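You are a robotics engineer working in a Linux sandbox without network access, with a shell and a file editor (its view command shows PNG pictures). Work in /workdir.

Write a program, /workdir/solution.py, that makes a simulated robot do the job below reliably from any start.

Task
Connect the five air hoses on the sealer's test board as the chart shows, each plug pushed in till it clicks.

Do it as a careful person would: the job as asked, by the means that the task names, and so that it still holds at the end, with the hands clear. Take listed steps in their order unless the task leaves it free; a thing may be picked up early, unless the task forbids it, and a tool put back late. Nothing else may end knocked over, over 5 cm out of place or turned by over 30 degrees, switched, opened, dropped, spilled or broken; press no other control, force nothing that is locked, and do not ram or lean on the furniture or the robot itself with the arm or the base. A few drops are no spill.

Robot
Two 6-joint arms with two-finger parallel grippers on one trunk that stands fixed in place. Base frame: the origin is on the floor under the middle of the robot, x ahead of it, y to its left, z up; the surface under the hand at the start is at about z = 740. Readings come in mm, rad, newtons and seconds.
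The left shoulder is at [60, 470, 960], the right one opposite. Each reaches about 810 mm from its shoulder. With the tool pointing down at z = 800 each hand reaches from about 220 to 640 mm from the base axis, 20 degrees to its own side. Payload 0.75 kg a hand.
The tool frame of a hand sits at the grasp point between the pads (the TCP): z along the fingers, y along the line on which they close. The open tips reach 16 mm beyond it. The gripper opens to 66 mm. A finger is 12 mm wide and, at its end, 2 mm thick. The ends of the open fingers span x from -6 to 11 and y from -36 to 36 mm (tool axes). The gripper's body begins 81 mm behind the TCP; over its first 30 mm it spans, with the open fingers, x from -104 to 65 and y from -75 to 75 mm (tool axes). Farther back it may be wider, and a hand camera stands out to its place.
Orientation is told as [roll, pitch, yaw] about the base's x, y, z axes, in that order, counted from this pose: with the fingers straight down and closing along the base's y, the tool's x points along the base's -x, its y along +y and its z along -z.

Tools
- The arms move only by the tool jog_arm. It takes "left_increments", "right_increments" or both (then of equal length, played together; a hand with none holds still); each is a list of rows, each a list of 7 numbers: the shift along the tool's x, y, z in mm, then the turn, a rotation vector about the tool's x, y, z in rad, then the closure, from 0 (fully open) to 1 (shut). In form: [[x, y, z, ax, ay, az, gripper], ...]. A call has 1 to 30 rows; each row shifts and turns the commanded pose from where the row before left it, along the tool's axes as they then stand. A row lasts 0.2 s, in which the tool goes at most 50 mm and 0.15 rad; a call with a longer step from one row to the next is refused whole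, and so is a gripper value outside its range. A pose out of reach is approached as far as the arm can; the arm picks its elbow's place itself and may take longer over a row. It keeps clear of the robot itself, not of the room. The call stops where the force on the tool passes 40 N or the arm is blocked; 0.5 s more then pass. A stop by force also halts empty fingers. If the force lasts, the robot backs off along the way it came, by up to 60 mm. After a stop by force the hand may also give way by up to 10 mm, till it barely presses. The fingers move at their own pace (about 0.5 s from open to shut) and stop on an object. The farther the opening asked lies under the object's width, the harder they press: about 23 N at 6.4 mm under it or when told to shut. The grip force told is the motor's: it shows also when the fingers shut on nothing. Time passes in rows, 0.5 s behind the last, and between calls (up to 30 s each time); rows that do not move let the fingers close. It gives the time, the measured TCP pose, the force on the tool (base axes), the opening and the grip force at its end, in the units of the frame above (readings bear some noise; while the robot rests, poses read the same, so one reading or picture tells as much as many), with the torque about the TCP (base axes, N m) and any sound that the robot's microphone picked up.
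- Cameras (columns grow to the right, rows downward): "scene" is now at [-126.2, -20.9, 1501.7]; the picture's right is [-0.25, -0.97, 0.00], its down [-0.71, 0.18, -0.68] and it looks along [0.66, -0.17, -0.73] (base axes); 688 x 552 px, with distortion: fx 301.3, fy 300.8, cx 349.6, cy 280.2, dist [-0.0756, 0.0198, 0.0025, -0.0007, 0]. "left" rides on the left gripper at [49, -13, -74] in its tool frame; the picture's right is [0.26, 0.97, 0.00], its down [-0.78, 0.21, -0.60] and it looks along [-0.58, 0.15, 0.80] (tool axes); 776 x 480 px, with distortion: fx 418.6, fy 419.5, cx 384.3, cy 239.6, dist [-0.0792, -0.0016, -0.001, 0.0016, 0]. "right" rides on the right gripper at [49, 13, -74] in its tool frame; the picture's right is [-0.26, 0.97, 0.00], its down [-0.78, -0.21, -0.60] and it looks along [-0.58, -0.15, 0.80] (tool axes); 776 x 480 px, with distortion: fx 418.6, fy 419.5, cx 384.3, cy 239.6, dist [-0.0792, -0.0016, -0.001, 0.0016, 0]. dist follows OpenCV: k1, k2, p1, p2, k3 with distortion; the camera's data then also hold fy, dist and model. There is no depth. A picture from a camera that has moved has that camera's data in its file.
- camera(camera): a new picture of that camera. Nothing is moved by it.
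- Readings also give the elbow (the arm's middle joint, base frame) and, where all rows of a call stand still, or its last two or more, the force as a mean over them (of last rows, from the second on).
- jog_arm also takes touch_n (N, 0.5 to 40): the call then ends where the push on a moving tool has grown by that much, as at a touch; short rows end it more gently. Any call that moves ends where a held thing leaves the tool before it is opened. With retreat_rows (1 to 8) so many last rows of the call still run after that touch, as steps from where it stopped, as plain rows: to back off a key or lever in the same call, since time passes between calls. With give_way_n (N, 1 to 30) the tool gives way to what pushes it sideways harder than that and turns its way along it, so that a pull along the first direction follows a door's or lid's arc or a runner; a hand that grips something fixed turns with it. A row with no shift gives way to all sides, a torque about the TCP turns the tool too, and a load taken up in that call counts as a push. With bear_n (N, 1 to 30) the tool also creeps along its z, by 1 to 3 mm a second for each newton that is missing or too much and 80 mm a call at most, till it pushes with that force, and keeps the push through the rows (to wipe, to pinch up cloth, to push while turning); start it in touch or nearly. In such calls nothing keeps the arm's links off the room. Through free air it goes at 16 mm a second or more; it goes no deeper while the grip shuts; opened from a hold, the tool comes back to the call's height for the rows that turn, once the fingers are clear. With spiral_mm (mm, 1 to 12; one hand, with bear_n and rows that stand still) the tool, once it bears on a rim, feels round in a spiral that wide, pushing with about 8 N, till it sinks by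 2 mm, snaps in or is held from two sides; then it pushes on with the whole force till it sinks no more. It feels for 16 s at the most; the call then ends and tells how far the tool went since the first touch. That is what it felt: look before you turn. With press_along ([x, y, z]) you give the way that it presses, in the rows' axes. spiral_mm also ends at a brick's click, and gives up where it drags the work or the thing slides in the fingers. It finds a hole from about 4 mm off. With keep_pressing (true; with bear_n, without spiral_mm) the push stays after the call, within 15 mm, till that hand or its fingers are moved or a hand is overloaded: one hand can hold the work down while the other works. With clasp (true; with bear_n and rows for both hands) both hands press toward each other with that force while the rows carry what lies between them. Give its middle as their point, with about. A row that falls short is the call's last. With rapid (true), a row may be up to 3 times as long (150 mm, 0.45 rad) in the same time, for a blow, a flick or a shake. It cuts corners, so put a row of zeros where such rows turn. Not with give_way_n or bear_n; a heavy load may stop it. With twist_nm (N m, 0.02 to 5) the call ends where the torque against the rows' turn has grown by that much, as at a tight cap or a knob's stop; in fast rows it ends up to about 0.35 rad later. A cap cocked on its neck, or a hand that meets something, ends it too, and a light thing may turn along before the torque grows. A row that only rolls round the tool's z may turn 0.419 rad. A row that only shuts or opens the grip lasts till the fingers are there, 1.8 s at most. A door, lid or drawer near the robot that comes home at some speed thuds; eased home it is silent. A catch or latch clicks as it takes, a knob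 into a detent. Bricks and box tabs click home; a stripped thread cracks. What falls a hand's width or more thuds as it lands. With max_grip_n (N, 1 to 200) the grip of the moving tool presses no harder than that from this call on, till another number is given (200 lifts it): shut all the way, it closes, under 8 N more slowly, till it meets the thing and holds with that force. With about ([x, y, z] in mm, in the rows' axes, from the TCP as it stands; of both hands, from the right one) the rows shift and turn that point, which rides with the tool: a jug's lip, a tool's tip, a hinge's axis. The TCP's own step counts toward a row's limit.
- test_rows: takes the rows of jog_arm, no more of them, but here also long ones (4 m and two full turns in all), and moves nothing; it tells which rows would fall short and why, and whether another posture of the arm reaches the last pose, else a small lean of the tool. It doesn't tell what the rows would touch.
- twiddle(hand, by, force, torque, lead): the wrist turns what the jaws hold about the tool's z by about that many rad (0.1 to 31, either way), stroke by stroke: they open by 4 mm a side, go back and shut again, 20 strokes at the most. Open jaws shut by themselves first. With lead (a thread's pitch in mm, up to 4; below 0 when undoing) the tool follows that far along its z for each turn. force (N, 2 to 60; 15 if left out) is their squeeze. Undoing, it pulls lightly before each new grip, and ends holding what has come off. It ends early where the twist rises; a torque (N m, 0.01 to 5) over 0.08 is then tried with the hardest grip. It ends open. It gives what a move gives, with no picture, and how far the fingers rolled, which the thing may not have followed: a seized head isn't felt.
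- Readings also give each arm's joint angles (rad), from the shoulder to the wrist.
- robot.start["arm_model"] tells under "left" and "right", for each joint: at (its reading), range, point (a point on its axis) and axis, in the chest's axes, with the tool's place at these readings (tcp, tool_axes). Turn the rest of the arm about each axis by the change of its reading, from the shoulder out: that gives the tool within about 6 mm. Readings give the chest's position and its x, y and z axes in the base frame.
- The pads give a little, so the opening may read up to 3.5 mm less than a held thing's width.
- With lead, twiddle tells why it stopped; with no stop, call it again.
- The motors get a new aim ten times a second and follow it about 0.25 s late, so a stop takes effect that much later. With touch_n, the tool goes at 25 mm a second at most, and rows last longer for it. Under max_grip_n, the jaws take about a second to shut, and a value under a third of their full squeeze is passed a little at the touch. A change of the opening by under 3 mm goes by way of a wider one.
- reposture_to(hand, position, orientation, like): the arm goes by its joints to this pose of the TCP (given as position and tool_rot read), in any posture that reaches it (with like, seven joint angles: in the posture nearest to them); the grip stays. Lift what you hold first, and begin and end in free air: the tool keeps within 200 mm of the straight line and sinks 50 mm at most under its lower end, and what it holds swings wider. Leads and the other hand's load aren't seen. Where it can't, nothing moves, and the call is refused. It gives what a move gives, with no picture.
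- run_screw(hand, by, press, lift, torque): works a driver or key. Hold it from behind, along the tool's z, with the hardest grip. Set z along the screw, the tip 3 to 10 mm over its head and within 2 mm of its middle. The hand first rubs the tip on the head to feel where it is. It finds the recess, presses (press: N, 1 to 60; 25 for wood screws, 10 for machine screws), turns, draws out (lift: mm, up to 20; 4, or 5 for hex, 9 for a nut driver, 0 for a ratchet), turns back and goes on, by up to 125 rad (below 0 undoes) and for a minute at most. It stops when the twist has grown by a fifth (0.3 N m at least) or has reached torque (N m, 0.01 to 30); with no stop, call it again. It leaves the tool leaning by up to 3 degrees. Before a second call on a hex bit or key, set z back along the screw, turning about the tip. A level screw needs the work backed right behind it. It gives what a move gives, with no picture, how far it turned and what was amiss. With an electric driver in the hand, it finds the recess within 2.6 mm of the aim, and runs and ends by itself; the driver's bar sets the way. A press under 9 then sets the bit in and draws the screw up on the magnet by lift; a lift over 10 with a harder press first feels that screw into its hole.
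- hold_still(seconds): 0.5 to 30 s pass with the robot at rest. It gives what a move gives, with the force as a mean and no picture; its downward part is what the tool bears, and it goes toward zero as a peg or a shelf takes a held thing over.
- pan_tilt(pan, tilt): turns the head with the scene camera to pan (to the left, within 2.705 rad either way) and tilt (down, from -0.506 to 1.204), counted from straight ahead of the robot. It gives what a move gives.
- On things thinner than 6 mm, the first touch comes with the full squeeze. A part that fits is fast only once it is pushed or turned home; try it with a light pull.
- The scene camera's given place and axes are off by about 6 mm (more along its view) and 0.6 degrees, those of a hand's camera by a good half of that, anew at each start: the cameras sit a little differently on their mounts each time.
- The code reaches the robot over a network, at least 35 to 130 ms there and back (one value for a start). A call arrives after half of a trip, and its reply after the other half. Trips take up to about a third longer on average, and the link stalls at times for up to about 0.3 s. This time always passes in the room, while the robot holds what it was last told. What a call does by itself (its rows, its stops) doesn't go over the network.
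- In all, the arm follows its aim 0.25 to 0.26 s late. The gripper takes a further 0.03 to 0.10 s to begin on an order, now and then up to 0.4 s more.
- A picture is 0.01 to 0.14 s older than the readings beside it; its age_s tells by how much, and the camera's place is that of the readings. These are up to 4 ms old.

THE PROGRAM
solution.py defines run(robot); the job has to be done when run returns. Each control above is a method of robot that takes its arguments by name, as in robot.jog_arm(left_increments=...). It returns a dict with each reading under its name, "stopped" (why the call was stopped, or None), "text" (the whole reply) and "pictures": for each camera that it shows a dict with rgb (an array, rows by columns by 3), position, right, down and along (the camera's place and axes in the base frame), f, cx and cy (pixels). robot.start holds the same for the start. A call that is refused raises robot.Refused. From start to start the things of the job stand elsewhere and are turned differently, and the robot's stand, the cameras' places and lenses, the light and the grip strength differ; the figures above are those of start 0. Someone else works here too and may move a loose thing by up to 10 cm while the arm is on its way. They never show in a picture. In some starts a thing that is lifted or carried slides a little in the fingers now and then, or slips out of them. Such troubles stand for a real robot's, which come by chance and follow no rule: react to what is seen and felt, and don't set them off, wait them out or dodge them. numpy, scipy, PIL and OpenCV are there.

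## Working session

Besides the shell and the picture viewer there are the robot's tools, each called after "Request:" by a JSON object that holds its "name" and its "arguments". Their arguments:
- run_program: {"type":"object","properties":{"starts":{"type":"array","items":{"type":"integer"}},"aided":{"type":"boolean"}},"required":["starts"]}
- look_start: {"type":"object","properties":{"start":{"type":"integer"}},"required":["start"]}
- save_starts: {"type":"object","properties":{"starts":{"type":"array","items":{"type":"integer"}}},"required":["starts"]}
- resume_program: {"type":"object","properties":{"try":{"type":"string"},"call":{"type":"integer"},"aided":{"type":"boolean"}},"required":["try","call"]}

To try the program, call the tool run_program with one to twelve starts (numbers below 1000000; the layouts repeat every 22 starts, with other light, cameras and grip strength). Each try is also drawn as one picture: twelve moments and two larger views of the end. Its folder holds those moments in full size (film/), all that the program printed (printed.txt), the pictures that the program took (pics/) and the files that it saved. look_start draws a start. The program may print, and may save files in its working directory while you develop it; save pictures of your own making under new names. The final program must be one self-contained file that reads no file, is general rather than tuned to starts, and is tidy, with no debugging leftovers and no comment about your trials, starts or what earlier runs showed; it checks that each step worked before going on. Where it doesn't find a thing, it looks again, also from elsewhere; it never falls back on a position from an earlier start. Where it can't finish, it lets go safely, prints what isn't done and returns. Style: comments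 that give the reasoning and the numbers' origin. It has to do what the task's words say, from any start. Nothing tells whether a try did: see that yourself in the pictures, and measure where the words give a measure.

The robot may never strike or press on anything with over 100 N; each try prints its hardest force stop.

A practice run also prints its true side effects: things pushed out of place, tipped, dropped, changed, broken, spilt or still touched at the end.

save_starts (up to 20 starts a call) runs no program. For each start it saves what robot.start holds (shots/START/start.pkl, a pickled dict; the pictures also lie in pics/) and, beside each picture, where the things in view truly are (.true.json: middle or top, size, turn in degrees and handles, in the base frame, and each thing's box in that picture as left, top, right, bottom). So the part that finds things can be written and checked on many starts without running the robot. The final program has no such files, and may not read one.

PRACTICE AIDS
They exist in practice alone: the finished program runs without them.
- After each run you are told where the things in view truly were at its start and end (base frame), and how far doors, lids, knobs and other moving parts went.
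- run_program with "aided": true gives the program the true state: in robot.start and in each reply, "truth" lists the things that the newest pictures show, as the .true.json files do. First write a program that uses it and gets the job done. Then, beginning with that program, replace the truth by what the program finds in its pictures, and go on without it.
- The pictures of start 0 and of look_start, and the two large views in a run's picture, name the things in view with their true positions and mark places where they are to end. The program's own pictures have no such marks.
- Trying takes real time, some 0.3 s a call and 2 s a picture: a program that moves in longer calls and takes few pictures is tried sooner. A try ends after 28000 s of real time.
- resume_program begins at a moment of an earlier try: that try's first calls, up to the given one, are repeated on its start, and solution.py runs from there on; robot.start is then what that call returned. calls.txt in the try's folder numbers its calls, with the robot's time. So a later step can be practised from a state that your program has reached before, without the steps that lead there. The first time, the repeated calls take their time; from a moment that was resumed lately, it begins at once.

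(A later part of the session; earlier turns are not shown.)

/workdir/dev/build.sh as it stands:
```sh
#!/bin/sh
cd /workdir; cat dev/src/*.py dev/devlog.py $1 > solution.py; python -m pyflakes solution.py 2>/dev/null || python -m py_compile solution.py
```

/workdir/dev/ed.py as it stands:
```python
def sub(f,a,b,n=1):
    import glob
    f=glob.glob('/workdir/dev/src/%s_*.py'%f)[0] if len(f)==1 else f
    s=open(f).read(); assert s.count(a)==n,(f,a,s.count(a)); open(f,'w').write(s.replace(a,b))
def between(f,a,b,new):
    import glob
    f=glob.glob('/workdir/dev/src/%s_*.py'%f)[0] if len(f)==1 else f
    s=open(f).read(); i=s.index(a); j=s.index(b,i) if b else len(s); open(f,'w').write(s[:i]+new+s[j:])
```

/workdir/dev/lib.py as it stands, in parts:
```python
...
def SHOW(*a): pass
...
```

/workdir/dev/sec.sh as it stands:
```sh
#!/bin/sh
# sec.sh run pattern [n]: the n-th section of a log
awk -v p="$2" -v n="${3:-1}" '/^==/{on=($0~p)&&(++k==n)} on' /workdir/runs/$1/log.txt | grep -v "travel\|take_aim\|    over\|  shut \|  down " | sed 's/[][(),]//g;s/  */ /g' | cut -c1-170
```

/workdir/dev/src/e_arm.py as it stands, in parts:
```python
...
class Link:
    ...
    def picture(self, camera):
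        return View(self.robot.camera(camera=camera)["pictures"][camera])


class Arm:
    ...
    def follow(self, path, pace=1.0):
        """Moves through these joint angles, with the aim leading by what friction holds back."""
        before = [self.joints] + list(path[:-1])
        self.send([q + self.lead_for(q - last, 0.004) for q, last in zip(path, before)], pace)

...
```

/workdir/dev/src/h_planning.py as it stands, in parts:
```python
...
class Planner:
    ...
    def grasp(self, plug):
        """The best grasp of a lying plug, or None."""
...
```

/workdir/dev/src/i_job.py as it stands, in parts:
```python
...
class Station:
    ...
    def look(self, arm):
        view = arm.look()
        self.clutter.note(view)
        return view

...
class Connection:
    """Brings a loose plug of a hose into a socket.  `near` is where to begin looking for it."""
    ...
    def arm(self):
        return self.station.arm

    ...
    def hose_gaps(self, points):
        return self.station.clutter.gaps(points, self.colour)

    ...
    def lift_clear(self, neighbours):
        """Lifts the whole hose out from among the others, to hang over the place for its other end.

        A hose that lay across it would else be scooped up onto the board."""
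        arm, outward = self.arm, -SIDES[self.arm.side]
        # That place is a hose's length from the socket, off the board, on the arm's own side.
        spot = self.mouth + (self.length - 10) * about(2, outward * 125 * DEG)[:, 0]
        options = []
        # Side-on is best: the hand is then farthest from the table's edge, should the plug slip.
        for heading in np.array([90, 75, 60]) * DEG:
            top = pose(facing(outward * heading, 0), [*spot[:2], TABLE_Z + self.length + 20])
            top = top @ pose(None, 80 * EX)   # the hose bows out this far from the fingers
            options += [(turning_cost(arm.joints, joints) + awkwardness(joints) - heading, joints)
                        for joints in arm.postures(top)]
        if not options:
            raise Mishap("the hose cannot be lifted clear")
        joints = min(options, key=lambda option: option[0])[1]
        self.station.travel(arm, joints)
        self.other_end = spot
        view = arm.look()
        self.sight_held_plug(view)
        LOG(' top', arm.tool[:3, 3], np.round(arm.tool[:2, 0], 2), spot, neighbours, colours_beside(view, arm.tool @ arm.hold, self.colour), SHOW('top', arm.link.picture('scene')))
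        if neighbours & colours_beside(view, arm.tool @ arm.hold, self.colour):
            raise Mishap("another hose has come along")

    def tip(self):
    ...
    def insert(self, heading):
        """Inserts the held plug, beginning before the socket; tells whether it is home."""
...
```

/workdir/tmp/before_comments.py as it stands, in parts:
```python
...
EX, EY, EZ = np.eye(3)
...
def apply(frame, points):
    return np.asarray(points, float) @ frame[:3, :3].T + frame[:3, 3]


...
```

Request:
{"name": "run_program", "arguments": {"starts": [163449,536262,676513,355732,549201,784206,147241,827724,359719,19138,312707]}}

```text
start 163449: the program ran to its end; ended at 682 s after 457 calls; force stops 0; side effects: none; picture: runs/022_start163449/film.png
truly, at the start (base frame, mm): black air hose middle [335.0, -231.0, 744.0]; black hose plug middle [351.0, -84.0, 747.0], turned 109.0 degrees; black hose plug middle [318.0, -378.0, 747.0], turned 67.0 degrees; blue air hose middle [312.0, 111.0, 743.0]; blue hose plug middle [326.0, 288.0, 747.0], turned 95.0 degrees; blue hose plug middle [296.0, -67.0, 747.0], turned 118.0 degrees; red air hose middle [308.0, -421.0, 743.0]; red hose plug middle [256.0, -251.0, 747.0], turned 125.0 degrees; red hose plug middle [361.0, -591.0, 747.0], turned 127.0 degrees; yellow air hose middle [239.0, 36.0, 743.0]; yellow hose plug middle [268.0, 211.0, 747.0], turned 104.0 degrees; green air hose middle [368.0, -435.0, 744.0]; green hose plug middle [307.0, -268.0, 747.0], turned -75.0 degrees; green hose plug middle [433.0, -601.0, 747.0], turned 125.0 degrees
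truly, at the end (base frame, mm): black air hose middle [518.0, -129.0, 825.0]; black hose plug middle [445.0, -130.0, 797.0], turned 2.0 degrees; black hose plug middle [545.0, -160.0, 803.0], turned -122.0 degrees; blue air hose middle [514.0, -6.0, 881.0]; blue hose plug middle [520.0, 50.0, 803.0], turned -21.0 degrees; blue hose plug middle [445.0, -50.0, 797.0], turned 179.0 degrees; red air hose middle [470.0, -15.0, 837.0]; red hose plug middle [445.0, -90.0, 797.0], turned 3.0 degrees; red hose plug middle [520.0, 100.0, 803.0], turned -157.0 degrees; yellow air hose middle [509.0, -256.0, 869.0]; yellow hose plug middle [520.0, -360.0, 803.0], turned 50.0 degrees; yellow hose plug middle [445.0, -170.0, 797.0], turned 162.0 degrees; green air hose middle [518.0, -254.0, 876.0]; green hose plug middle [445.0, -210.0, 797.0], turned -17.0 degrees; green hose plug middle [520.0, -310.0, 803.0], turned -154.0 degrees
black hose to regulator OUT: the right arm was stopped: stopped in row 4 (right hand): the held thing left the tool; the commanded pose is now the measured one
black hose to regulator OUT: the plug is not in the fingers
All five hoses are connected.

start 536262: the program ran to its end; ended at 713 s after 465 calls; force stops 0; side effects: none; picture: runs/022_start536262/film.png
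truly, at the start (base frame, mm): black air hose middle [369.0, 0.0, 744.0]; black hose plug middle [365.0, 148.0, 747.0], turned 114.0 degrees; black hose plug middle [373.0, -148.0, 747.0], turned 102.0 degrees; blue air hose middle [358.0, 211.0, 743.0]; blue hose plug middle [365.0, 388.0, 747.0], turned 98.0 degrees; blue hose plug middle [350.0, 33.0, 747.0], turned 119.0 degrees; red air hose middle [267.0, -260.0, 743.0]; red hose plug middle [272.0, -82.0, 747.0], turned 106.0 degrees; red hose plug middle [263.0, -438.0, 747.0], turned 108.0 degrees; yellow air hose middle [265.0, 212.0, 743.0]; yellow hose plug middle [266.0, 390.0, 747.0], turned 114.0 degrees; yellow hose plug middle [265.0, 34.0, 747.0], turned 101.0 degrees; green air hose middle [360.0, -207.0, 743.0]; green hose plug middle [357.0, -29.0, 747.0], turned 105.0 degrees; green hose plug middle [363.0, -385.0, 747.0], turned 108.0 degrees
truly, at the end (base frame, mm): black air hose middle [557.0, -20.0, 867.0]; black hose plug middle [595.0, -60.0, 803.0], turned 119.0 degrees; black hose plug middle [495.0, -30.0, 797.0], turned -178.0 degrees; blue air hose middle [562.0, 99.0, 882.0]; blue hose plug middle [570.0, 150.0, 803.0], turned 3.0 degrees; blue hose plug middle [495.0, 50.0, 797.0], turned 177.0 degrees; red air hose middle [521.0, 86.0, 841.0]; red hose plug middle [570.0, 200.0, 803.0], turned 71.0 degrees; red hose plug middle [495.0, 10.0, 797.0], turned 177.0 degrees; yellow air hose middle [556.0, -159.0, 872.0]; yellow hose plug middle [570.0, -260.0, 803.0], turned 19.0 degrees; yellow hose plug middle [495.0, -70.0, 797.0], turned 179.0 degrees; green air hose middle [566.0, -153.0, 878.0]; green hose plug middle [495.0, -110.0, 797.0], turned -3.0 degrees; green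 hose plug middle [570.0, -210.0, 803.0], turned -145.0 degrees
All five hoses are connected.

start 676513: the program ran to its end; ended at 616 s after 416 calls; force stops 0; side effects: none; picture: runs/022_start676513/film.png
truly, at the start (base frame, mm): black air hose middle [396.0, -159.0, 744.0]; black hose plug middle [388.0, -11.0, 747.0], turned 118.0 degrees; black hose plug middle [404.0, -306.0, 747.0], turned 103.0 degrees; blue air hose middle [361.0, 66.0, 743.0]; blue hose plug middle [361.0, 244.0, 747.0], turned 90.0 degrees; blue hose plug middle [363.0, -112.0, 747.0], turned 115.0 degrees; red air hose middle [366.0, -414.0, 743.0]; red hose plug middle [311.0, -245.0, 747.0], turned 126.0 degrees; red hose plug middle [423.0, -583.0, 747.0], turned 128.0 degrees; yellow air hose middle [379.0, 136.0, 745.0]; yellow hose plug middle [427.0, 304.0, 747.0], turned -3.0 degrees; yellow hose plug middle [308.0, -27.0, 747.0], turned 162.0 degrees; green air hose middle [317.0, -340.0, 743.0]; green hose plug middle [263.0, -170.0, 747.0], turned 122.0 degrees; green hose plug middle [371.0, -509.0, 747.0], turned 124.0 degrees
truly, at the end (base frame, mm): black air hose middle [558.0, -131.0, 873.0]; black hose plug middle [495.0, -130.0, 797.0], turned 1.0 degrees; black hose plug middle [595.0, -160.0, 803.0], turned -111.0 degrees; blue air hose middle [562.0, -7.0, 881.0]; blue hose plug middle [569.0, 50.0, 803.0], turned -22.0 degrees; blue hose plug middle [495.0, -50.0, 797.0], turned 173.0 degrees; red air hose middle [521.0, -13.0, 835.0]; red hose plug middle [495.0, -90.0, 797.0], turned -3.0 degrees; red hose plug middle [570.0, 100.0, 803.0], turned -171.0 degrees; yellow air hose middle [559.0, -259.0, 870.0];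 yellow hose plug middle [570.0, -360.0, 803.0], turned 6.0 degrees; yellow hose plug middle [495.0, -170.0, 797.0], turned 179.0 degrees; green air hose middle [567.0, -254.0, 875.0]; green hose plug middle [495.0, -210.0, 797.0], turned 0.0 degrees; green hose plug middle [570.0, -310.0, 803.0], turned -176.0 degrees
All five hoses are connected.

start 355732: the program ran to its end; ended at 699 s after 438 calls; force stops 0; side effects: none; picture: runs/022_start355732/film.png
truly, at the start (base frame, mm): black air hose middle [397.0, -66.0, 744.0]; black hose plug middle [386.0, 82.0, 747.0], turned 119.0 degrees; black hose plug middle [408.0, -214.0, 747.0], turned 104.0 degrees; blue air hose middle [327.0, 170.0, 743.0]; blue hose plug middle [321.0, 348.0, 747.0], turned 102.0 degrees; blue hose plug middle [333.0, -7.0, 747.0], turned 125.0 degrees; red air hose middle [275.0, -353.0, 743.0]; red hose plug middle [282.0, -176.0, 747.0], turned 106.0 degrees; red hose plug middle [269.0, -531.0, 747.0], turned 108.0 degrees; yellow air hose middle [292.0, 156.0, 743.0]; yellow hose plug middle [282.0, 334.0, 747.0], turned 117.0 degrees; yellow hose plug middle [302.0, -22.0, 747.0], turned 105.0 degrees; green air hose middle [350.0, -304.0, 743.0]; green hose plug middle [342.0, -126.0, 747.0], turned 107.0 degrees; green hose plug middle [358.0, -482.0, 747.0], turned 109.0 degrees
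truly, at the end (base frame, mm): black air hose middle [553.0, -71.0, 869.0]; black hose plug middle [595.0, -110.0, 803.0], turned 130.0 degrees; black hose plug middle [495.0, -80.0, 797.0], turned 177.0 degrees; blue air hose middle [561.0, 41.0, 882.0]; blue hose plug middle [570.0, 100.0, 803.0], turned 16.0 degrees; blue hose plug middle [495.0, 0.0, 797.0], turned -176.0 degrees; red air hose middle [520.0, 39.0, 832.0]; red hose plug middle [570.0, 150.0, 803.0], turned 109.0 degrees; red hose plug middle [495.0, -40.0, 797.0], turned 176.0 degrees; yellow air hose middle [557.0, -209.0, 871.0]; yellow hose plug middle [570.0, -310.0, 803.0], turned 12.0 degrees; yellow hose plug middle [495.0, -120.0, 797.0], turned -176.0 degrees; green air hose middle [566.0, -200.0, 877.0]; green hose plug middle [495.0, -160.0, 797.0], turned 2.0 degrees; green hose plug middle [570.0, -260.0, 803.0], turned -174.0 degrees
All five hoses are connected.

start 549201: the program ran to its end; ended at 681 s after 423 calls; force stops 0; side effects: none; picture: runs/022_start549201/film.png
truly, at the start (base frame, mm): black air hose middle [315.0, 109.0, 744.0]; black hose plug middle [311.0, 257.0, 747.0], turned 117.0 degrees; black hose plug middle [319.0, -39.0, 747.0], turned 101.0 degrees; blue air hose middle [279.0, 266.0, 743.0]; blue hose plug middle [274.0, 444.0, 747.0], turned 101.0 degrees; blue hose plug middle [284.0, 88.0, 747.0], turned 125.0 degrees; red air hose middle [242.0, -180.0, 743.0]; red hose plug middle [257.0, -3.0, 747.0], turned 103.0 degrees; red hose plug middle [227.0, -358.0, 747.0], turned 105.0 degrees; yellow air hose middle [217.0, 173.0, 743.0]; yellow hose plug middle [220.0, 351.0, 747.0], turned 113.0 degrees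; yellow hose plug middle [213.0, -5.0, 747.0], turned 100.0 degrees; green air hose middle [308.0, -152.0, 743.0]; green hose plug middle [292.0, 26.0, 747.0], turned 109.0 degrees; green hose plug middle [323.0, -329.0, 747.0], turned 112.0 degrees
truly, at the end (base frame, mm): black air hose middle [504.0, 70.0, 875.0]; black hose plug middle [545.0, 40.0, 803.0], turned 73.0 degrees; black hose plug middle [445.0, 70.0, 797.0], turned -159.0 degrees; blue air hose middle [517.0, 191.0, 876.0]; blue hose plug middle [520.0, 250.0, 803.0], turned 33.0 degrees; blue hose plug middle [445.0, 150.0, 797.0], turned 178.0 degrees; red air hose middle [508.0, 196.0, 870.0]; red hose plug middle [445.0, 110.0, 797.0], turned 19.0 degrees; red hose plug middle [520.0, 300.0, 803.0], turned 124.0 degrees; yellow air hose middle [506.0, -59.0, 873.0]; yellow hose plug middle [521.0, -160.0, 803.0], turned 21.0 degrees; yellow hose plug middle [445.0, 30.0, 797.0], turned 162.0 degrees; green air hose middle [513.0, -52.0, 880.0]; green hose plug middle [445.0, -10.0, 797.0], turned -1.0 degrees; green hose plug middle [520.0, -110.0, 803.0], turned -165.0 degrees
All five hoses are connected.

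start 784206: the program ran to its end; ended at 697 s after 445 calls; force stops 0; side effects: none; picture: runs/022_start784206/film.png
truly, at the start (base frame, mm): black air hose middle [351.0, -142.0, 744.0]; black hose plug middle [346.0, 6.0, 747.0], turned 119.0 degrees; black hose plug middle [356.0, -290.0, 747.0], turned 87.0 degrees; blue air hose middle [332.0, 119.0, 743.0]; blue hose plug middle [348.0, 296.0, 747.0], turned 94.0 degrees; blue hose plug middle [315.0, -58.0, 747.0], turned 118.0 degrees; red air hose middle [262.0, -383.0, 743.0]; red hose plug middle [341.0, -226.0, 747.0], turned 36.0 degrees; red hose plug middle [234.0, -553.0, 747.0], turned 141.0 degrees; yellow air hose middle [259.0, 203.0, 743.0]; yellow hose plug middle [287.0, 379.0, 747.0], turned 105.0 degrees; yellow hose plug middle [231.0, 27.0, 747.0], turned 92.0 degrees; green air hose middle [293.0, -297.0, 745.0]; green hose plug middle [256.0, -123.0, 747.0], turned 143.0 degrees; green hose plug middle [326.0, -472.0, 747.0], turned 81.0 degrees; air line chart middle [763.0, -140.0, 873.0], turned -89.0 degrees
truly, at the end (base frame, mm): black air hose middle [506.0, -88.0, 876.0]; black hose plug middle [445.0, -80.0, 797.0], turned 2.0 degrees; black hose plug middle [545.0, -110.0, 803.0], turned -139.0 degrees; blue air hose middle [509.0, 45.0, 884.0]; blue hose plug middle [520.0, 100.0, 803.0], turned 9.0 degrees; blue hose plug middle [445.0, 0.0, 797.0], turned 180.0 degrees; red air hose middle [473.0, 35.0, 845.0]; red hose plug middle [445.0, -40.0, 797.0], turned 1.0 degrees; red hose plug middle [520.0, 150.0, 803.0], turned -161.0 degrees; yellow air hose middle [508.0, -207.0, 870.0]; yellow hose plug middle [520.0, -310.0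, 803.0], turned 40.0 degrees; yellow hose plug middle [445.0, -120.0, 797.0], turned 163.0 degrees; green air hose middle [517.0, -202.0, 877.0]; green hose plug middle [445.0, -160.0, 797.0], turned -34.0 degrees; green hose plug middle [520.0, -260.0, 803.0], turned -132.0 degrees
All five hoses are connected.

start 147241: the program ran to its end; ended at 668 s after 434 calls; force stops 0; side effects: none; picture: runs/022_start147241/film.png
truly, at the start (base frame, mm): black air hose middle [377.0, -160.0, 744.0]; black hose plug middle [383.0, -12.0, 747.0], turned 113.0 degrees; black hose plug middle [372.0, -308.0, 747.0], turned 98.0 degrees; blue air hose middle [384.0, 185.0, 743.0]; blue hose plug middle [423.0, 359.0, 747.0], turned 87.0 degrees; blue hose plug middle [343.0, 12.0, 747.0], turned 110.0 degrees; red air hose middle [346.0, -310.0, 743.0]; red hose plug middle [296.0, -140.0, 747.0], turned 96.0 degrees; red hose plug middle [394.0, -481.0, 747.0], turned 107.0 degrees; yellow air hose middle [324.0, 120.0, 743.0]; yellow hose plug middle [370.0, 292.0, 747.0], turned 99.0 degrees; yellow hose plug middle [278.0, -52.0, 747.0], turned 86.0 degrees; green air hose middle [321.0, -317.0, 745.0]; green hose plug middle [356.0, -143.0, 747.0], turned 172.0 degrees; green hose plug middle [310.0, -492.0, 747.0], turned 8.0 degrees; air line chart middle [772.0, -59.0, 873.0], turned -95.0 degrees
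truly, at the end (base frame, mm): black air hose middle [553.0, -82.0, 876.0]; black hose plug middle [495.0, -80.0, 797.0], turned -2.0 degrees; black hose plug middle [595.0, -110.0, 803.0], turned -101.0 degrees; blue air hose middle [563.0, 49.0, 881.0]; blue hose plug middle [570.0, 100.0, 803.0], turned 36.0 degrees; blue hose plug middle [495.0, 0.0, 797.0], turned 179.0 degrees; red air hose middle [523.0, 37.0, 837.0]; red hose plug middle [570.0, 150.0, 803.0], turned 37.0 degrees; red hose plug middle [495.0, -40.0, 797.0], turned 179.0 degrees; yellow air hose middle [556.0, -212.0, 873.0]; yellow hose plug middle [571.0, -310.0, 804.0], turned -18.0 degrees; yellow hose plug middle [495.0, -120.0, 797.0], turned -179.0 degrees; green air hose middle [566.0, -204.0, 879.0]; green hose plug middle [495.0, -160.0, 797.0], turned 37.0 degrees; green hose plug middle [570.0, -260.0, 803.0], turned 157.0 degrees
All five hoses are connected.

start 827724: the program ran to its end; ended at 667 s after 437 calls; force stops 0; side effects: none; picture: runs/022_start827724/film.png
truly, at the start (base frame, mm): black air hose middle [348.0, -54.0, 744.0]; black hose plug middle [357.0, 93.0, 747.0], turned 112.0 degrees; black hose plug middle [339.0, -202.0, 747.0], turned 96.0 degrees; blue air hose middle [304.0, 219.0, 743.0]; blue hose plug middle [300.0, 397.0, 747.0], turned 101.0 degrees; blue hose plug middle [307.0, 41.0, 747.0], turned 124.0 degrees; red air hose middle [303.0, -284.0, 744.0]; red hose plug middle [248.0, -115.0, 747.0], turned 13.0 degrees; red hose plug middle [351.0, -454.0, 747.0], turned -173.0 degrees; yellow hose plug middle [222.0, -8.0, 747.0], turned 104.0 degrees; green air hose middle [301.0, -279.0, 744.0];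 green hose plug middle [291.0, -103.0, 747.0], turned 12.0 degrees; green hose plug middle [309.0, -456.0, 747.0], turned -169.0 degrees; air line chart middle [723.0, -52.0, 873.0], turned -85.0 degrees
truly, at the end (base frame, mm): black air hose middle [508.0, -31.0, 873.0]; black hose plug middle [445.0, -30.0, 797.0], turned 1.0 degrees; black hose plug middle [545.0, -60.0, 803.0], turned -120.0 degrees; blue air hose middle [513.0, 91.0, 880.0]; blue hose plug middle [520.0, 150.0, 803.0], turned 20.0 degrees; blue hose plug middle [445.0, 50.0, 797.0], turned 178.0 degrees; red air hose middle [471.0, 85.0, 841.0]; red hose plug middle [520.0, 200.0, 803.0], turned -127.0 degrees; red hose plug middle [445.0, 10.0, 797.0], turned 32.0 degrees; yellow air hose middle [507.0, -155.0, 870.0]; yellow hose plug middle [520.0, -260.0, 803.0], turned 51.0 degrees; yellow hose plug middle [444.0, -70.0, 797.0], turned 163.0 degrees; green air hose middle [517.0, -153.0, 876.0]; green hose plug middle [445.0, -110.0, 797.0], turned 20.0 degrees; green hose plug middle [520.0, -210.0, 803.0], turned 176.0 degrees
All five hoses are connected.

start 359719: the program ran to its end; ended at 666 s after 435 calls; force stops 0; side effects: none; picture: runs/022_start359719/film.png
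truly, at the start (base frame, mm): black air hose middle [345.0, -71.0, 744.0]; black hose plug middle [381.0, 73.0, 747.0], turned 25.0 degrees; black hose plug middle [302.0, -212.0, 747.0], turned 164.0 degrees; blue air hose middle [354.0, 234.0, 743.0]; blue hose plug middle [362.0, 412.0, 747.0], turned 97.0 degrees; blue hose plug middle [346.0, 56.0, 747.0], turned 121.0 degrees; red air hose middle [292.0, -178.0, 743.0]; red hose plug middle [318.0, -2.0, 747.0], turned 97.0 degrees; red hose plug middle [268.0, -355.0, 747.0], turned 100.0 degrees; yellow air hose middle [281.0, 192.0, 743.0]; yellow hose plug middle [291.0, 370.0, 747.0], turned 111.0 degrees; yellow hose plug middle [271.0, 14.0, 747.0], turned 98.0 degrees; green air hose middle [341.0, -272.0, 744.0]; green hose plug middle [254.0, -120.0, 747.0], turned 37.0 degrees; green hose plug middle [390.0, -442.0, 747.0], turned -168.0 degrees
truly, at the end (base frame, mm): black air hose middle [558.0, -34.0, 875.0]; black hose plug middle [495.0, -30.0, 797.0], turned 2.0 degrees; black hose plug middle [595.0, -59.0, 803.0], turned -136.0 degrees; blue air hose middle [566.0, 92.0, 877.0]; blue hose plug middle [570.0, 150.0, 803.0], turned 35.0 degrees; blue hose plug middle [495.0, 50.0, 797.0], turned -176.0 degrees; red air hose middle [558.0, 97.0, 872.0]; red hose plug middle [495.0, 10.0, 797.0], turned 1.0 degrees; red hose plug middle [570.0, 200.0, 803.0], turned 165.0 degrees; yellow air hose middle [560.0, -157.0, 868.0]; yellow hose plug middle [570.0, -260.0, 803.0], turned 44.0 degrees; yellow hose plug middle [495.0, -70.0, 797.0], turned -180.0 degrees; green air hose middle [571.0, -130.0, 848.0]; green hose plug middle [570.0, -210.0, 803.0], turned 163.0 degrees; green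 hose plug middle [495.0, -110.0, 797.0], turned 178.0 degrees
All five hoses are connected.

start 19138: the program ran to its end; ended at 627 s after 418 calls; force stops 0; side effects: none; picture: runs/022_start19138/film.png
truly, at the start (base frame, mm): black air hose middle [452.0, -95.0, 744.0]; black hose plug middle [447.0, 53.0, 747.0], turned 117.0 degrees; black hose plug middle [459.0, -243.0, 747.0], turned 106.0 degrees; blue air hose middle [437.0, 111.0, 743.0]; blue hose plug middle [503.0, 274.0, 747.0], turned 43.0 degrees; blue hose plug middle [399.0, -62.0, 747.0], turned 101.0 degrees; red air hose middle [346.0, -362.0, 743.0]; red hose plug middle [347.0, -184.0, 747.0], turned 108.0 degrees; red hose plug middle [345.0, -540.0, 747.0], turned 110.0 degrees; yellow air hose middle [328.0, 55.0, 743.0]; yellow hose plug middle [318.0, 233.0, 747.0], turned 117.0 degrees; yellow hose plug middle [338.0, -123.0, 747.0], turned 105.0 degrees; green air hose middle [446.0, -365.0, 743.0]; green hose plug middle [400.0, -193.0, 747.0], turned 125.0 degrees; green hose plug middle [503.0, -532.0, 747.0], turned 140.0 degrees
truly, at the end (base frame, mm): black air hose middle [608.0, -119.0, 864.0]; black hose plug middle [645.0, -160.0, 803.0], turned 128.0 degrees; black hose plug middle [545.0, -130.0, 797.0], turned 178.0 degrees; blue air hose middle [612.0, -9.0, 881.0]; blue hose plug middle [620.0, 50.0, 803.0], turned 19.0 degrees; blue hose plug middle [545.0, -50.0, 797.0], turned 161.0 degrees; red air hose middle [570.0, -8.0, 828.0]; red hose plug middle [545.0, -90.0, 797.0], turned -2.0 degrees; red hose plug middle [620.0, 100.0, 803.0], turned -143.0 degrees; yellow air hose middle [608.0, -257.0, 869.0]; yellow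 hose plug middle [620.0, -360.0, 803.0], turned 30.0 degrees; yellow hose plug middle [545.0, -170.0, 797.0], turned 179.0 degrees; green air hose middle [618.0, -251.0, 875.0]; green hose plug middle [545.0, -210.0, 797.0], turned 1.0 degrees; green hose plug middle [620.0, -310.0, 803.0], turned -165.0 degrees
All five hoses are connected.

start 312707: the program ran to its end; ended at 730 s after 450 calls; force stops 0; side effects: none; picture: runs/022_start312707/film.png
truly, at the start (base frame, mm): black air hose middle [355.0, -5.0, 744.0]; black hose plug middle [358.0, 143.0, 747.0], turned 114.0 degrees; black hose plug middle [352.0, -153.0, 747.0], turned 99.0 degrees; blue air hose middle [255.0, 113.0, 745.0]; blue hose plug middle [313.0, 276.0, 747.0], turned 156.0 degrees; blue hose plug middle [281.0, -49.0, 747.0], turned 34.0 degrees; red air hose middle [229.0, -320.0, 743.0]; red hose plug middle [234.0, -143.0, 747.0], turned 107.0 degrees; red hose plug middle [226.0, -498.0, 747.0], turned 109.0 degrees; yellow air hose middle [283.0, 173.0, 743.0]; yellow hose plug middle [254.0, 347.0, 747.0], turned 87.0 degrees; yellow hose plug middle [314.0, 0.0, 747.0], turned 77.0 degrees; green air hose middle [335.0, -377.0, 743.0]; green hose plug middle [292.0, -204.0, 747.0], turned 118.0 degrees; green hose plug middle [379.0, -549.0, 747.0], turned 121.0 degrees
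truly, at the end (base frame, mm): black air hose middle [507.0, -67.0, 862.0]; black hose plug middle [545.0, -110.0, 803.0], turned 147.0 degrees; black hose plug middle [445.0, -80.0, 797.0], turned -180.0 degrees; blue air hose middle [518.0, 24.0, 863.0]; blue hose plug middle [445.0, 0.0, 797.0], turned -19.0 degrees; blue hose plug middle [520.0, 100.0, 803.0], turned 75.0 degrees; red air hose middle [471.0, 36.0, 841.0]; red hose plug middle [445.0, -40.0, 797.0], turned 17.0 degrees; red hose plug middle [521.0, 150.0, 803.0], turned 163.0 degrees; yellow air hose middle [507.0, -211.0, 872.0]; yellow hose plug middle [520.0, -310.0, 803.0], turned 3.0 degrees; yellow hose plug middle [445.0, -120.0, 797.0], turned -172.0 degrees; green air hose middle [517.0, -199.0, 875.0]; green hose plug middle [445.0, -160.0, 797.0], turned 2.0 degrees; green hose plug middle [520.0, -260.0, 803.0], turned -170.0 degrees
red hose to valve B: the right arm fell short
All five hoses are connected.
```

```bash
cd /workdir; cat > dev/sheet.py <<'E'
import glob,cv2,numpy as np,sys
run,a,b,cols=sys.argv[1],int(sys.argv[2]),int(sys.argv[3]),int(sys.argv[4])
fs=[f for f in sorted(glob.glob('runs/%s/pics/*.png'%run)) if a<=int(f.split('/')[-1][:3])<=b]
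w=1800//cols; ims=[]
for f in fs:
    im=cv2.resize(cv2.imread(f),(w,w*480//776),interpolation=cv2.INTER_AREA); im=(255*(im/255)**0.7).astype(np.uint8); cv2.putText(im,f.split('/')[-1][:5],(2,14),0,0.55,(0,255,255),1); ims.append(im)
while len(ims)%cols: ims.append(0*ims[0])
cv2.imwrite('tmp/sheet_%s.png'%run,np.vstack([np.hstack(ims[i:i+cols]) for i in range(0,len(ims),cols)]))
E
python dev/sheet.py 022_start163449 60 150 4; grep -v 's camera$\|s jog_arm$' runs/022_start163449/calls.txt | head -20;  grep -v 's camera$\|s jog_arm$' runs/022_start312707/calls.txt | head -20
```

```text
4 5.1 s reposture_to
6 7.2 s reposture_to
23 42.3 s reposture_to
86 144.5 s reposture_to
142 224.2 s reposture_to
207 315.6 s reposture_to
334 494.8 s reposture_to
366 540.7 s reposture_to
370 549.0 s reposture_to
377 566.5 s reposture_to
457 682.2 s reposture_to
4 4.7 s reposture_to
6 7.8 s reposture_to
23 43.2 s reposture_to
111 193.3 s reposture_to
184 309.4 s reposture_to
270 442.1 s reposture_to
345 565.3 s reposture_to
383 625.1 s reposture_to
450 729.5 s reposture_to
```

View /workdir/tmp/sheet_022_start163449.png

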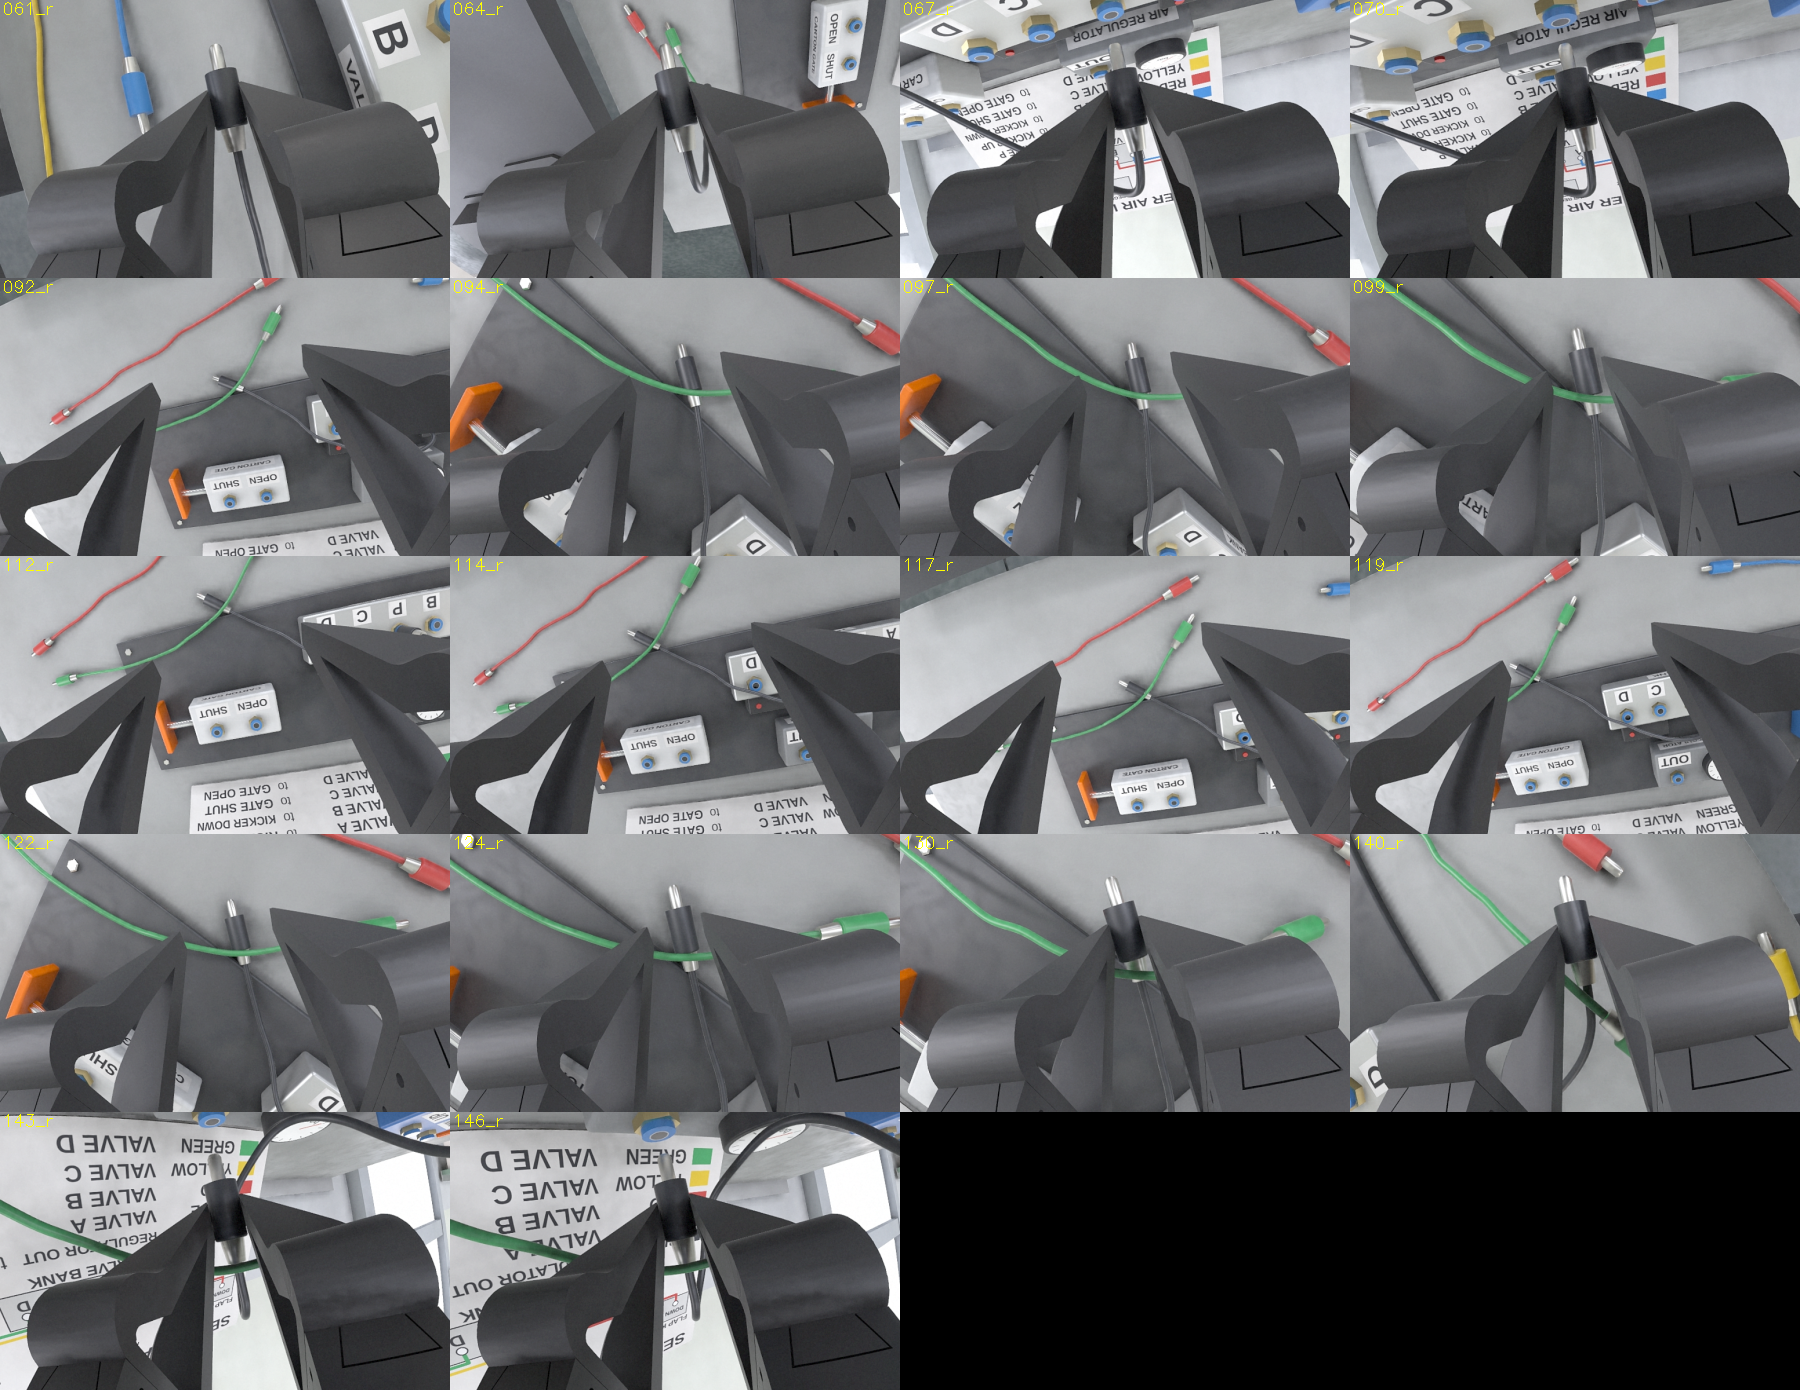

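```bash
cd /workdir; python dev/sheet.py 022_start163449 240 275 5; python dev/sheet.py 022_start312707 355 425 6; python - <<'E'
import cv2,numpy as np
cv2.imwrite('/workdir/tmp/both.png',np.vstack([cv2.imread('/workdir/tmp/sheet_022_start%s.png'%s) for s in ('163449','312707')]))
E
awk '$1>=335 && $1<=352' runs/022_start312707/calls.txt | tr '\n' ';'
```

```text
335 544.5 s camera;336 548.4 s jog_arm;337 549.6 s jog_arm;338 550.7 s jog_arm;339 551.7 s jog_arm;340 553.5 s jog_arm;341 556.8 s jog_arm;342 557.9 s jog_arm;343 558.0 s camera;344 564.5 s jog_arm;345 565.3 s reposture_to;346 570.1 s jog_arm;347 570.2 s camera;348 571.9 s jog_arm;349 572.0 s camera;350 573.5 s jog_arm;351 574.9 s jog_arm;352 575.9 s jog_arm;
```

View /workdir/tmp/both.png

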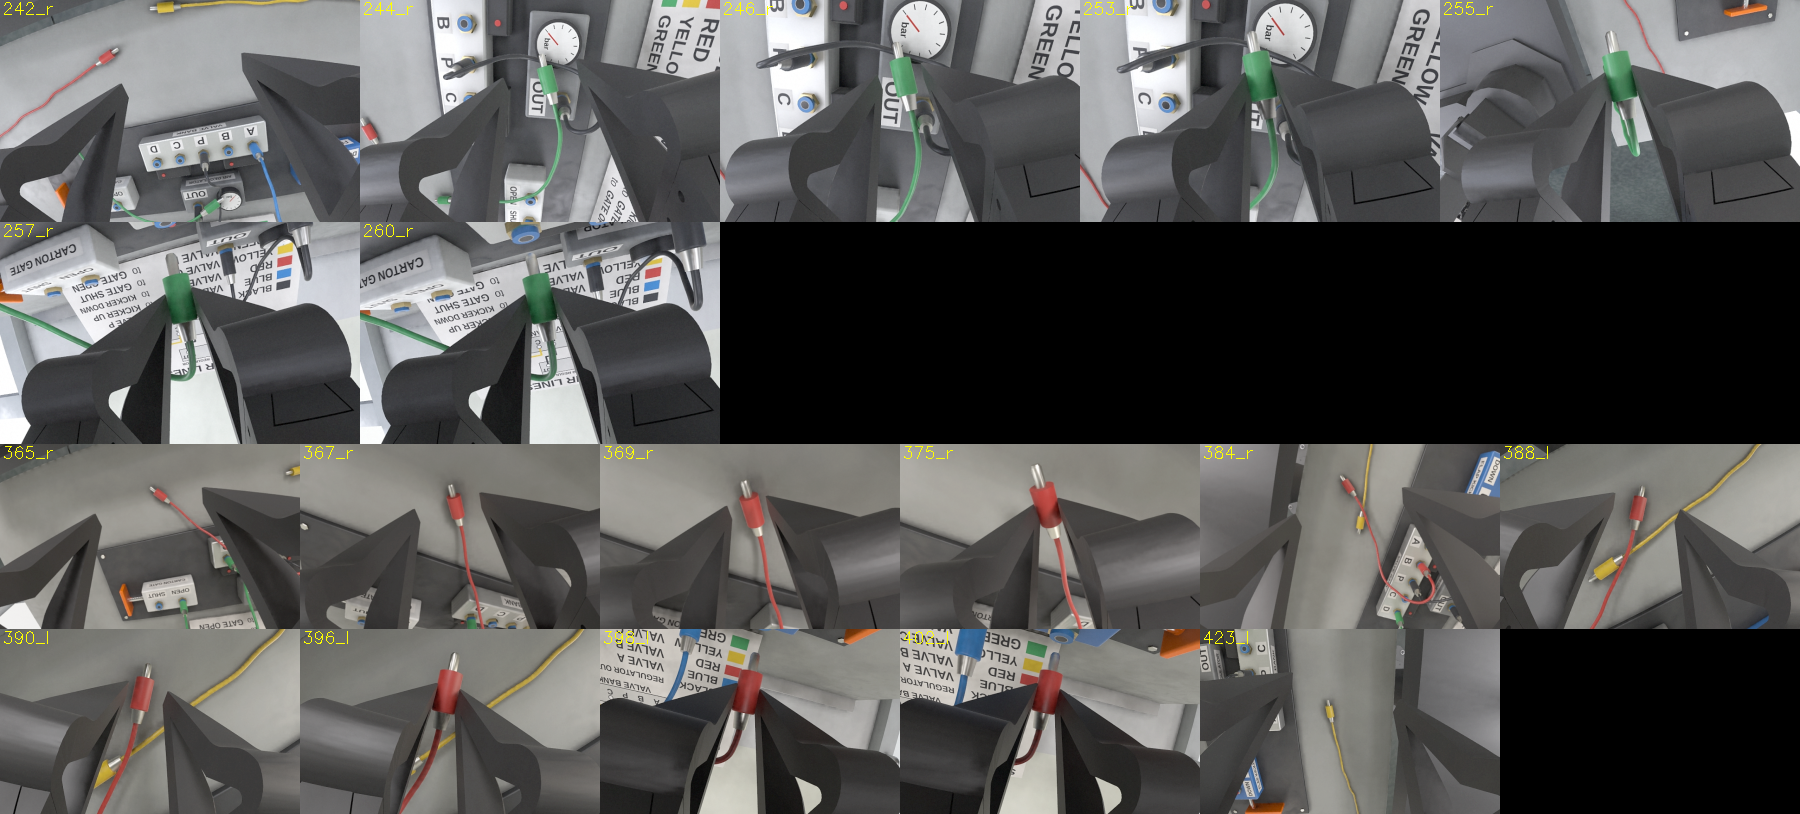

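```bash
cd /workdir; python dev/sheet.py 022_start312707 275 350 6; awk '$1>=255 && $1<=315 {printf "%s %s %s; ", $1,$2,substr($4,1,3)}' runs/022_start312707/calls.txt; for r in 017_start65; do sh dev/sec.sh $r 'red valve' | grep -v 'push\|over\|firm' | cut -c1-150;  awk '/^== red valve/{p=1} /^== red kicker/{p=0} p' runs/$r/log.txt | grep travel; done
```

```text
255 413.6 jog; 256 413.8 cam; 257 418.8 jog; 258 418.9 cam; 259 423.2 jog; 260 423.3 cam; 261 426.4 jog; 262 426.5 cam; 263 436.2 jog; 264 437.0 jog; 265 437.1 cam; 266 438.9 jog; 267 439.0 cam; 268 440.5 jog; 269 441.3 jog; 270 442.1 rep; 271 443.2 jog; 272 445.0 jog; 273 451.0 jog; 274 452.1 jog; 275 452.2 cam; 276 456.0 jog; 277 456.1 cam; 278 459.0 jog; 279 459.1 cam; 280 461.9 jog; 281 462.0 cam; 282 467.9 jog; 283 468.0 cam; 284 469.8 jog; 285 469.9 cam; 286 471.4 jog; 287 472.8 jog; 288 473.8 jog; 289 475.8 jog; 290 477.4 jog; 291 477.5 cam; 292 479.5 jog; 293 480.7 jog; 294 481.7 jog; 295 482.8 jog; 296 488.1 jog; 297 488.9 jog; 298 489.9 jog; 299 491.7 jog; 300 491.9 cam; 301 496.0 jog; 302 496.1 cam; 303 501.7 jog; 304 501.8 cam; 305 503.8 jog; 306 504.6 jog; 307 504.7 cam; 308 506.3 jog; 309 507.3 jog; 310 508.2 jog; 311 509.0 jog; 312 509.8 jog; 313 510.7 jog; 314 511.7 jog; 315 512.5 jog; == red valve B 409.9
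 d072 search 270. -85. 232. -145. 747. 0. 1. -0. 0.71
 d073 search 235. -461. 226. -498. 748. -0. -1. 0. 0.77
 d074 search 195. -161. 232. -144. 748. 0. 1. 0. 0.8 226. -498. 746. -0. -1. 0. 0.65
 d075 search 232. -48. 232. -145. 746. 0. 1. 0.1 0.76
 pick right red 225.8 -498.4 747.6 -0. -1. 0. slant 90.0 lean -10.0 along 0 24.0 cost 7.72
M valve B
MISHAP no clear way for the arm
 d076 search 235. -498. 226. -498. 746. -0. -1. -0. 0.79
 d077 search 233. -198. 232. -144. 747. 0. 1. -0. 0.74 226. -498. 747. -0. -1. -0. 0.72
 d078 search 195. -161. 232. -144. 748. 0. 1. 0. 0.77 226. -499. 746. -0. -1. -0. 0.67
 d079 search 270. -85. 232. -144. 747. 0. 1. -0. 0.72
 pick right red 231.7 -144.3 748.5 0. 1. 0. slant 90.0 lean 10.0 along 0 24.0 cost 7.76
 d080 plug 0.71 True 232.2 -143.5 747.2 1. 57.3 -1.3
 d081 close 0.66 True 232.2 -143.6 746.9 1.1 57.3 -1.2
 d082 held 0.63 True w 12.5 4. -0.1 13.8 90.38
re valve B 295.2 -120.2 747. 11.6 56.1 -0. 
 set -1.4 -0.3 0.8 -0.1 0.8 2.0
 light 13.4 4.0 -2.0 -1.4 3.8
 tipped 1.4 2.2 1.7 13.4 0.3 1.3 1.9 3.9 0. 11.7
 pressed 0.3 1.5 0.3 13.6 1.7 1.1 4.2
 d083 held 0.67 True w 12.5 4.6 -0. 10. 64.81
 d084 held 0.68 True w 12.5 5.1 -0. 9.7 66.62
 top 229.5 -217.4 1072. 269.5 -286.7 786. set set d085
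 carry valve B 0.0 1.21
 d086 board 0.32 109 -0.1 -0.1 -0. 0.2 0.1 0.1
 d086 held 0.68 True w 12.5 4.9 0. 10. 67.06
 d087 board 0.39 123 0. 0. 0. -0. -0.2 0.2
 d087 held 0.65 True w 12.5 4.9 -0. 9.9 66.82
 try -1.1 0
 pull -0.39
IN valve B d088
  travel right 26 [53. 32. 62. 14. 99. 53.] lag [-0. 11. -6.  3.  3. -0.]
  travel right 13 [  6. -13. 122.  -1.  91.   5.] lag [-2. 11.  9.  2. -6. -1.]
  travel right 11 [54. 10. 95. 14. 87. 51.] lag [ 2.  2. -4.  5. -4.  4.]
  travel right 5 [58. 34. 58. 15. 99. 59.] lag [  1.   9. -10.   2.   6.   5.]
  travel right 15 [ -2. -13. 122.  -3.  91.  -3.] lag [-3. 10.  8.  3. -7. -2.]
  travel right 11 [47.  9. 96. 12. 89. 44.] lag [-3.  3. -4.  4.  2.  1.]
  travel right 3 [54. 10. 95. 14. 87. 51.] lag [  5.   3.   4.   9. -10.   5.]
  travel right 6 [53. 32. 62. 14. 99. 53.] lag [ 2. -7. -0.  5.  1.  1.]
  travel right 19 [ 59.  27. 102.   8.  57. 143.] lag [ 1.  7. -4.  4. -5.  3.]
  travel right 4 [ 56.  29. 103.  -3.  50. 157.] lag [-2. -4. -1. -1. -8.  3.]
  travel right 13 [ 56. -10.  99.  -2.  92. 116.] lag [ 1.  5. -7.  1.  5.  2.]
  travel right 13 [ 69.  45.  90. -89.  60. 128.] lag [-3. -1. -6. -9. -6. -1.]
```

View /workdir/tmp/sheet_022_start312707.png

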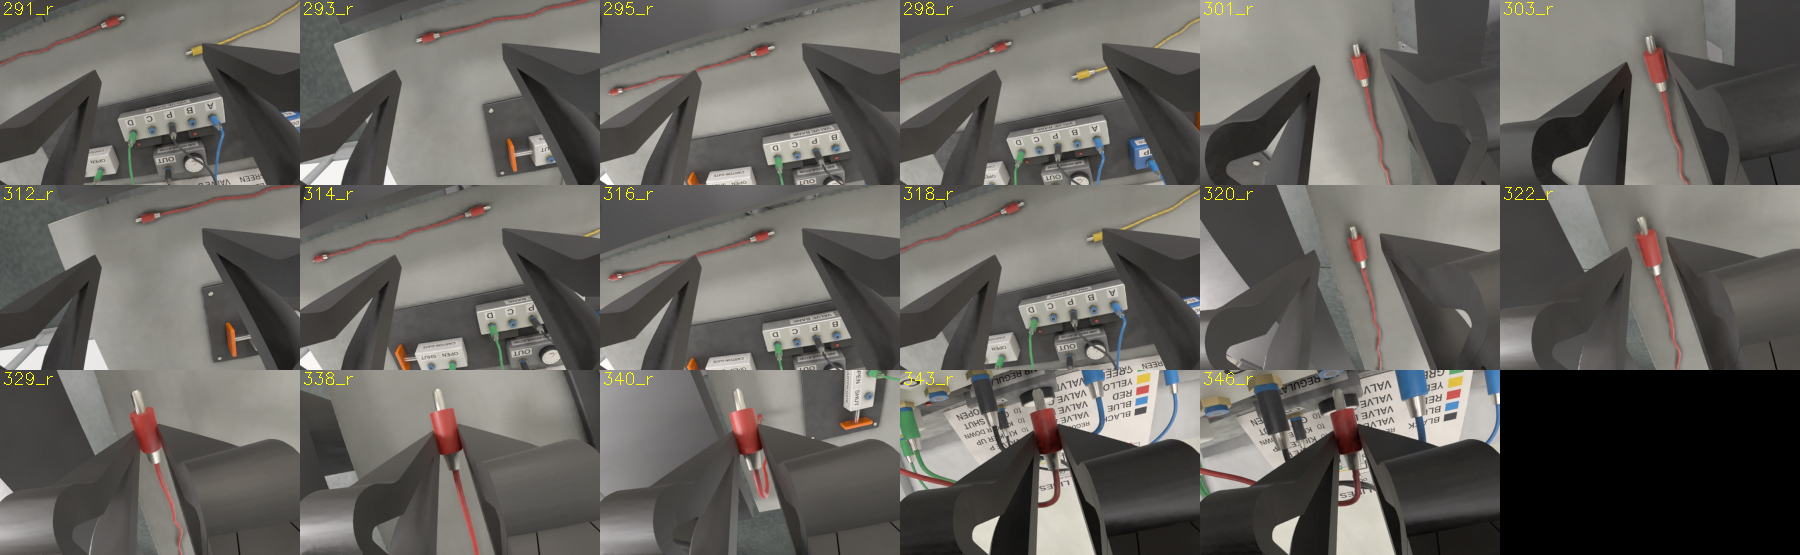

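```bash
cd /workdir; cp -r dev/src dev/src_bak6; python - <<'E'
import sys; sys.path.insert(0,'dev')
from ed import *
sub('i','''        self.other_end = spot
        view = arm.look()
''','''        self.other_end = spot
        # Some 75 mm higher and back, by the shoulder: a hose that hangs on the lower plug drops off.
        for raised in (0.17, 0):
            SHOW('bob', arm.link.picture('scene'))
            arm.follow([joints - [0, raised, 0, 0, 0, 0]], 0.4)
        view = arm.look()
''')
E
cat > dev/x_lift.py <<'E'

class _Done(Exception): pass
_pick=Connection.pick
def _p(self,grasp):
    if self.tether:
        print('gap %.0f'%self.hose_gaps(apply(grasp.plug, np.outer(range(-70, 20, 5), EZ))).min()); raise _Done()
    return _pick(self,grasp)
Connection.pick=_p
_run2=run
def run(robot):
    try: _run2(robot)
    except _Done: pass
E
sh dev/build.sh dev/x_lift.py
```

```text
(no output)
```

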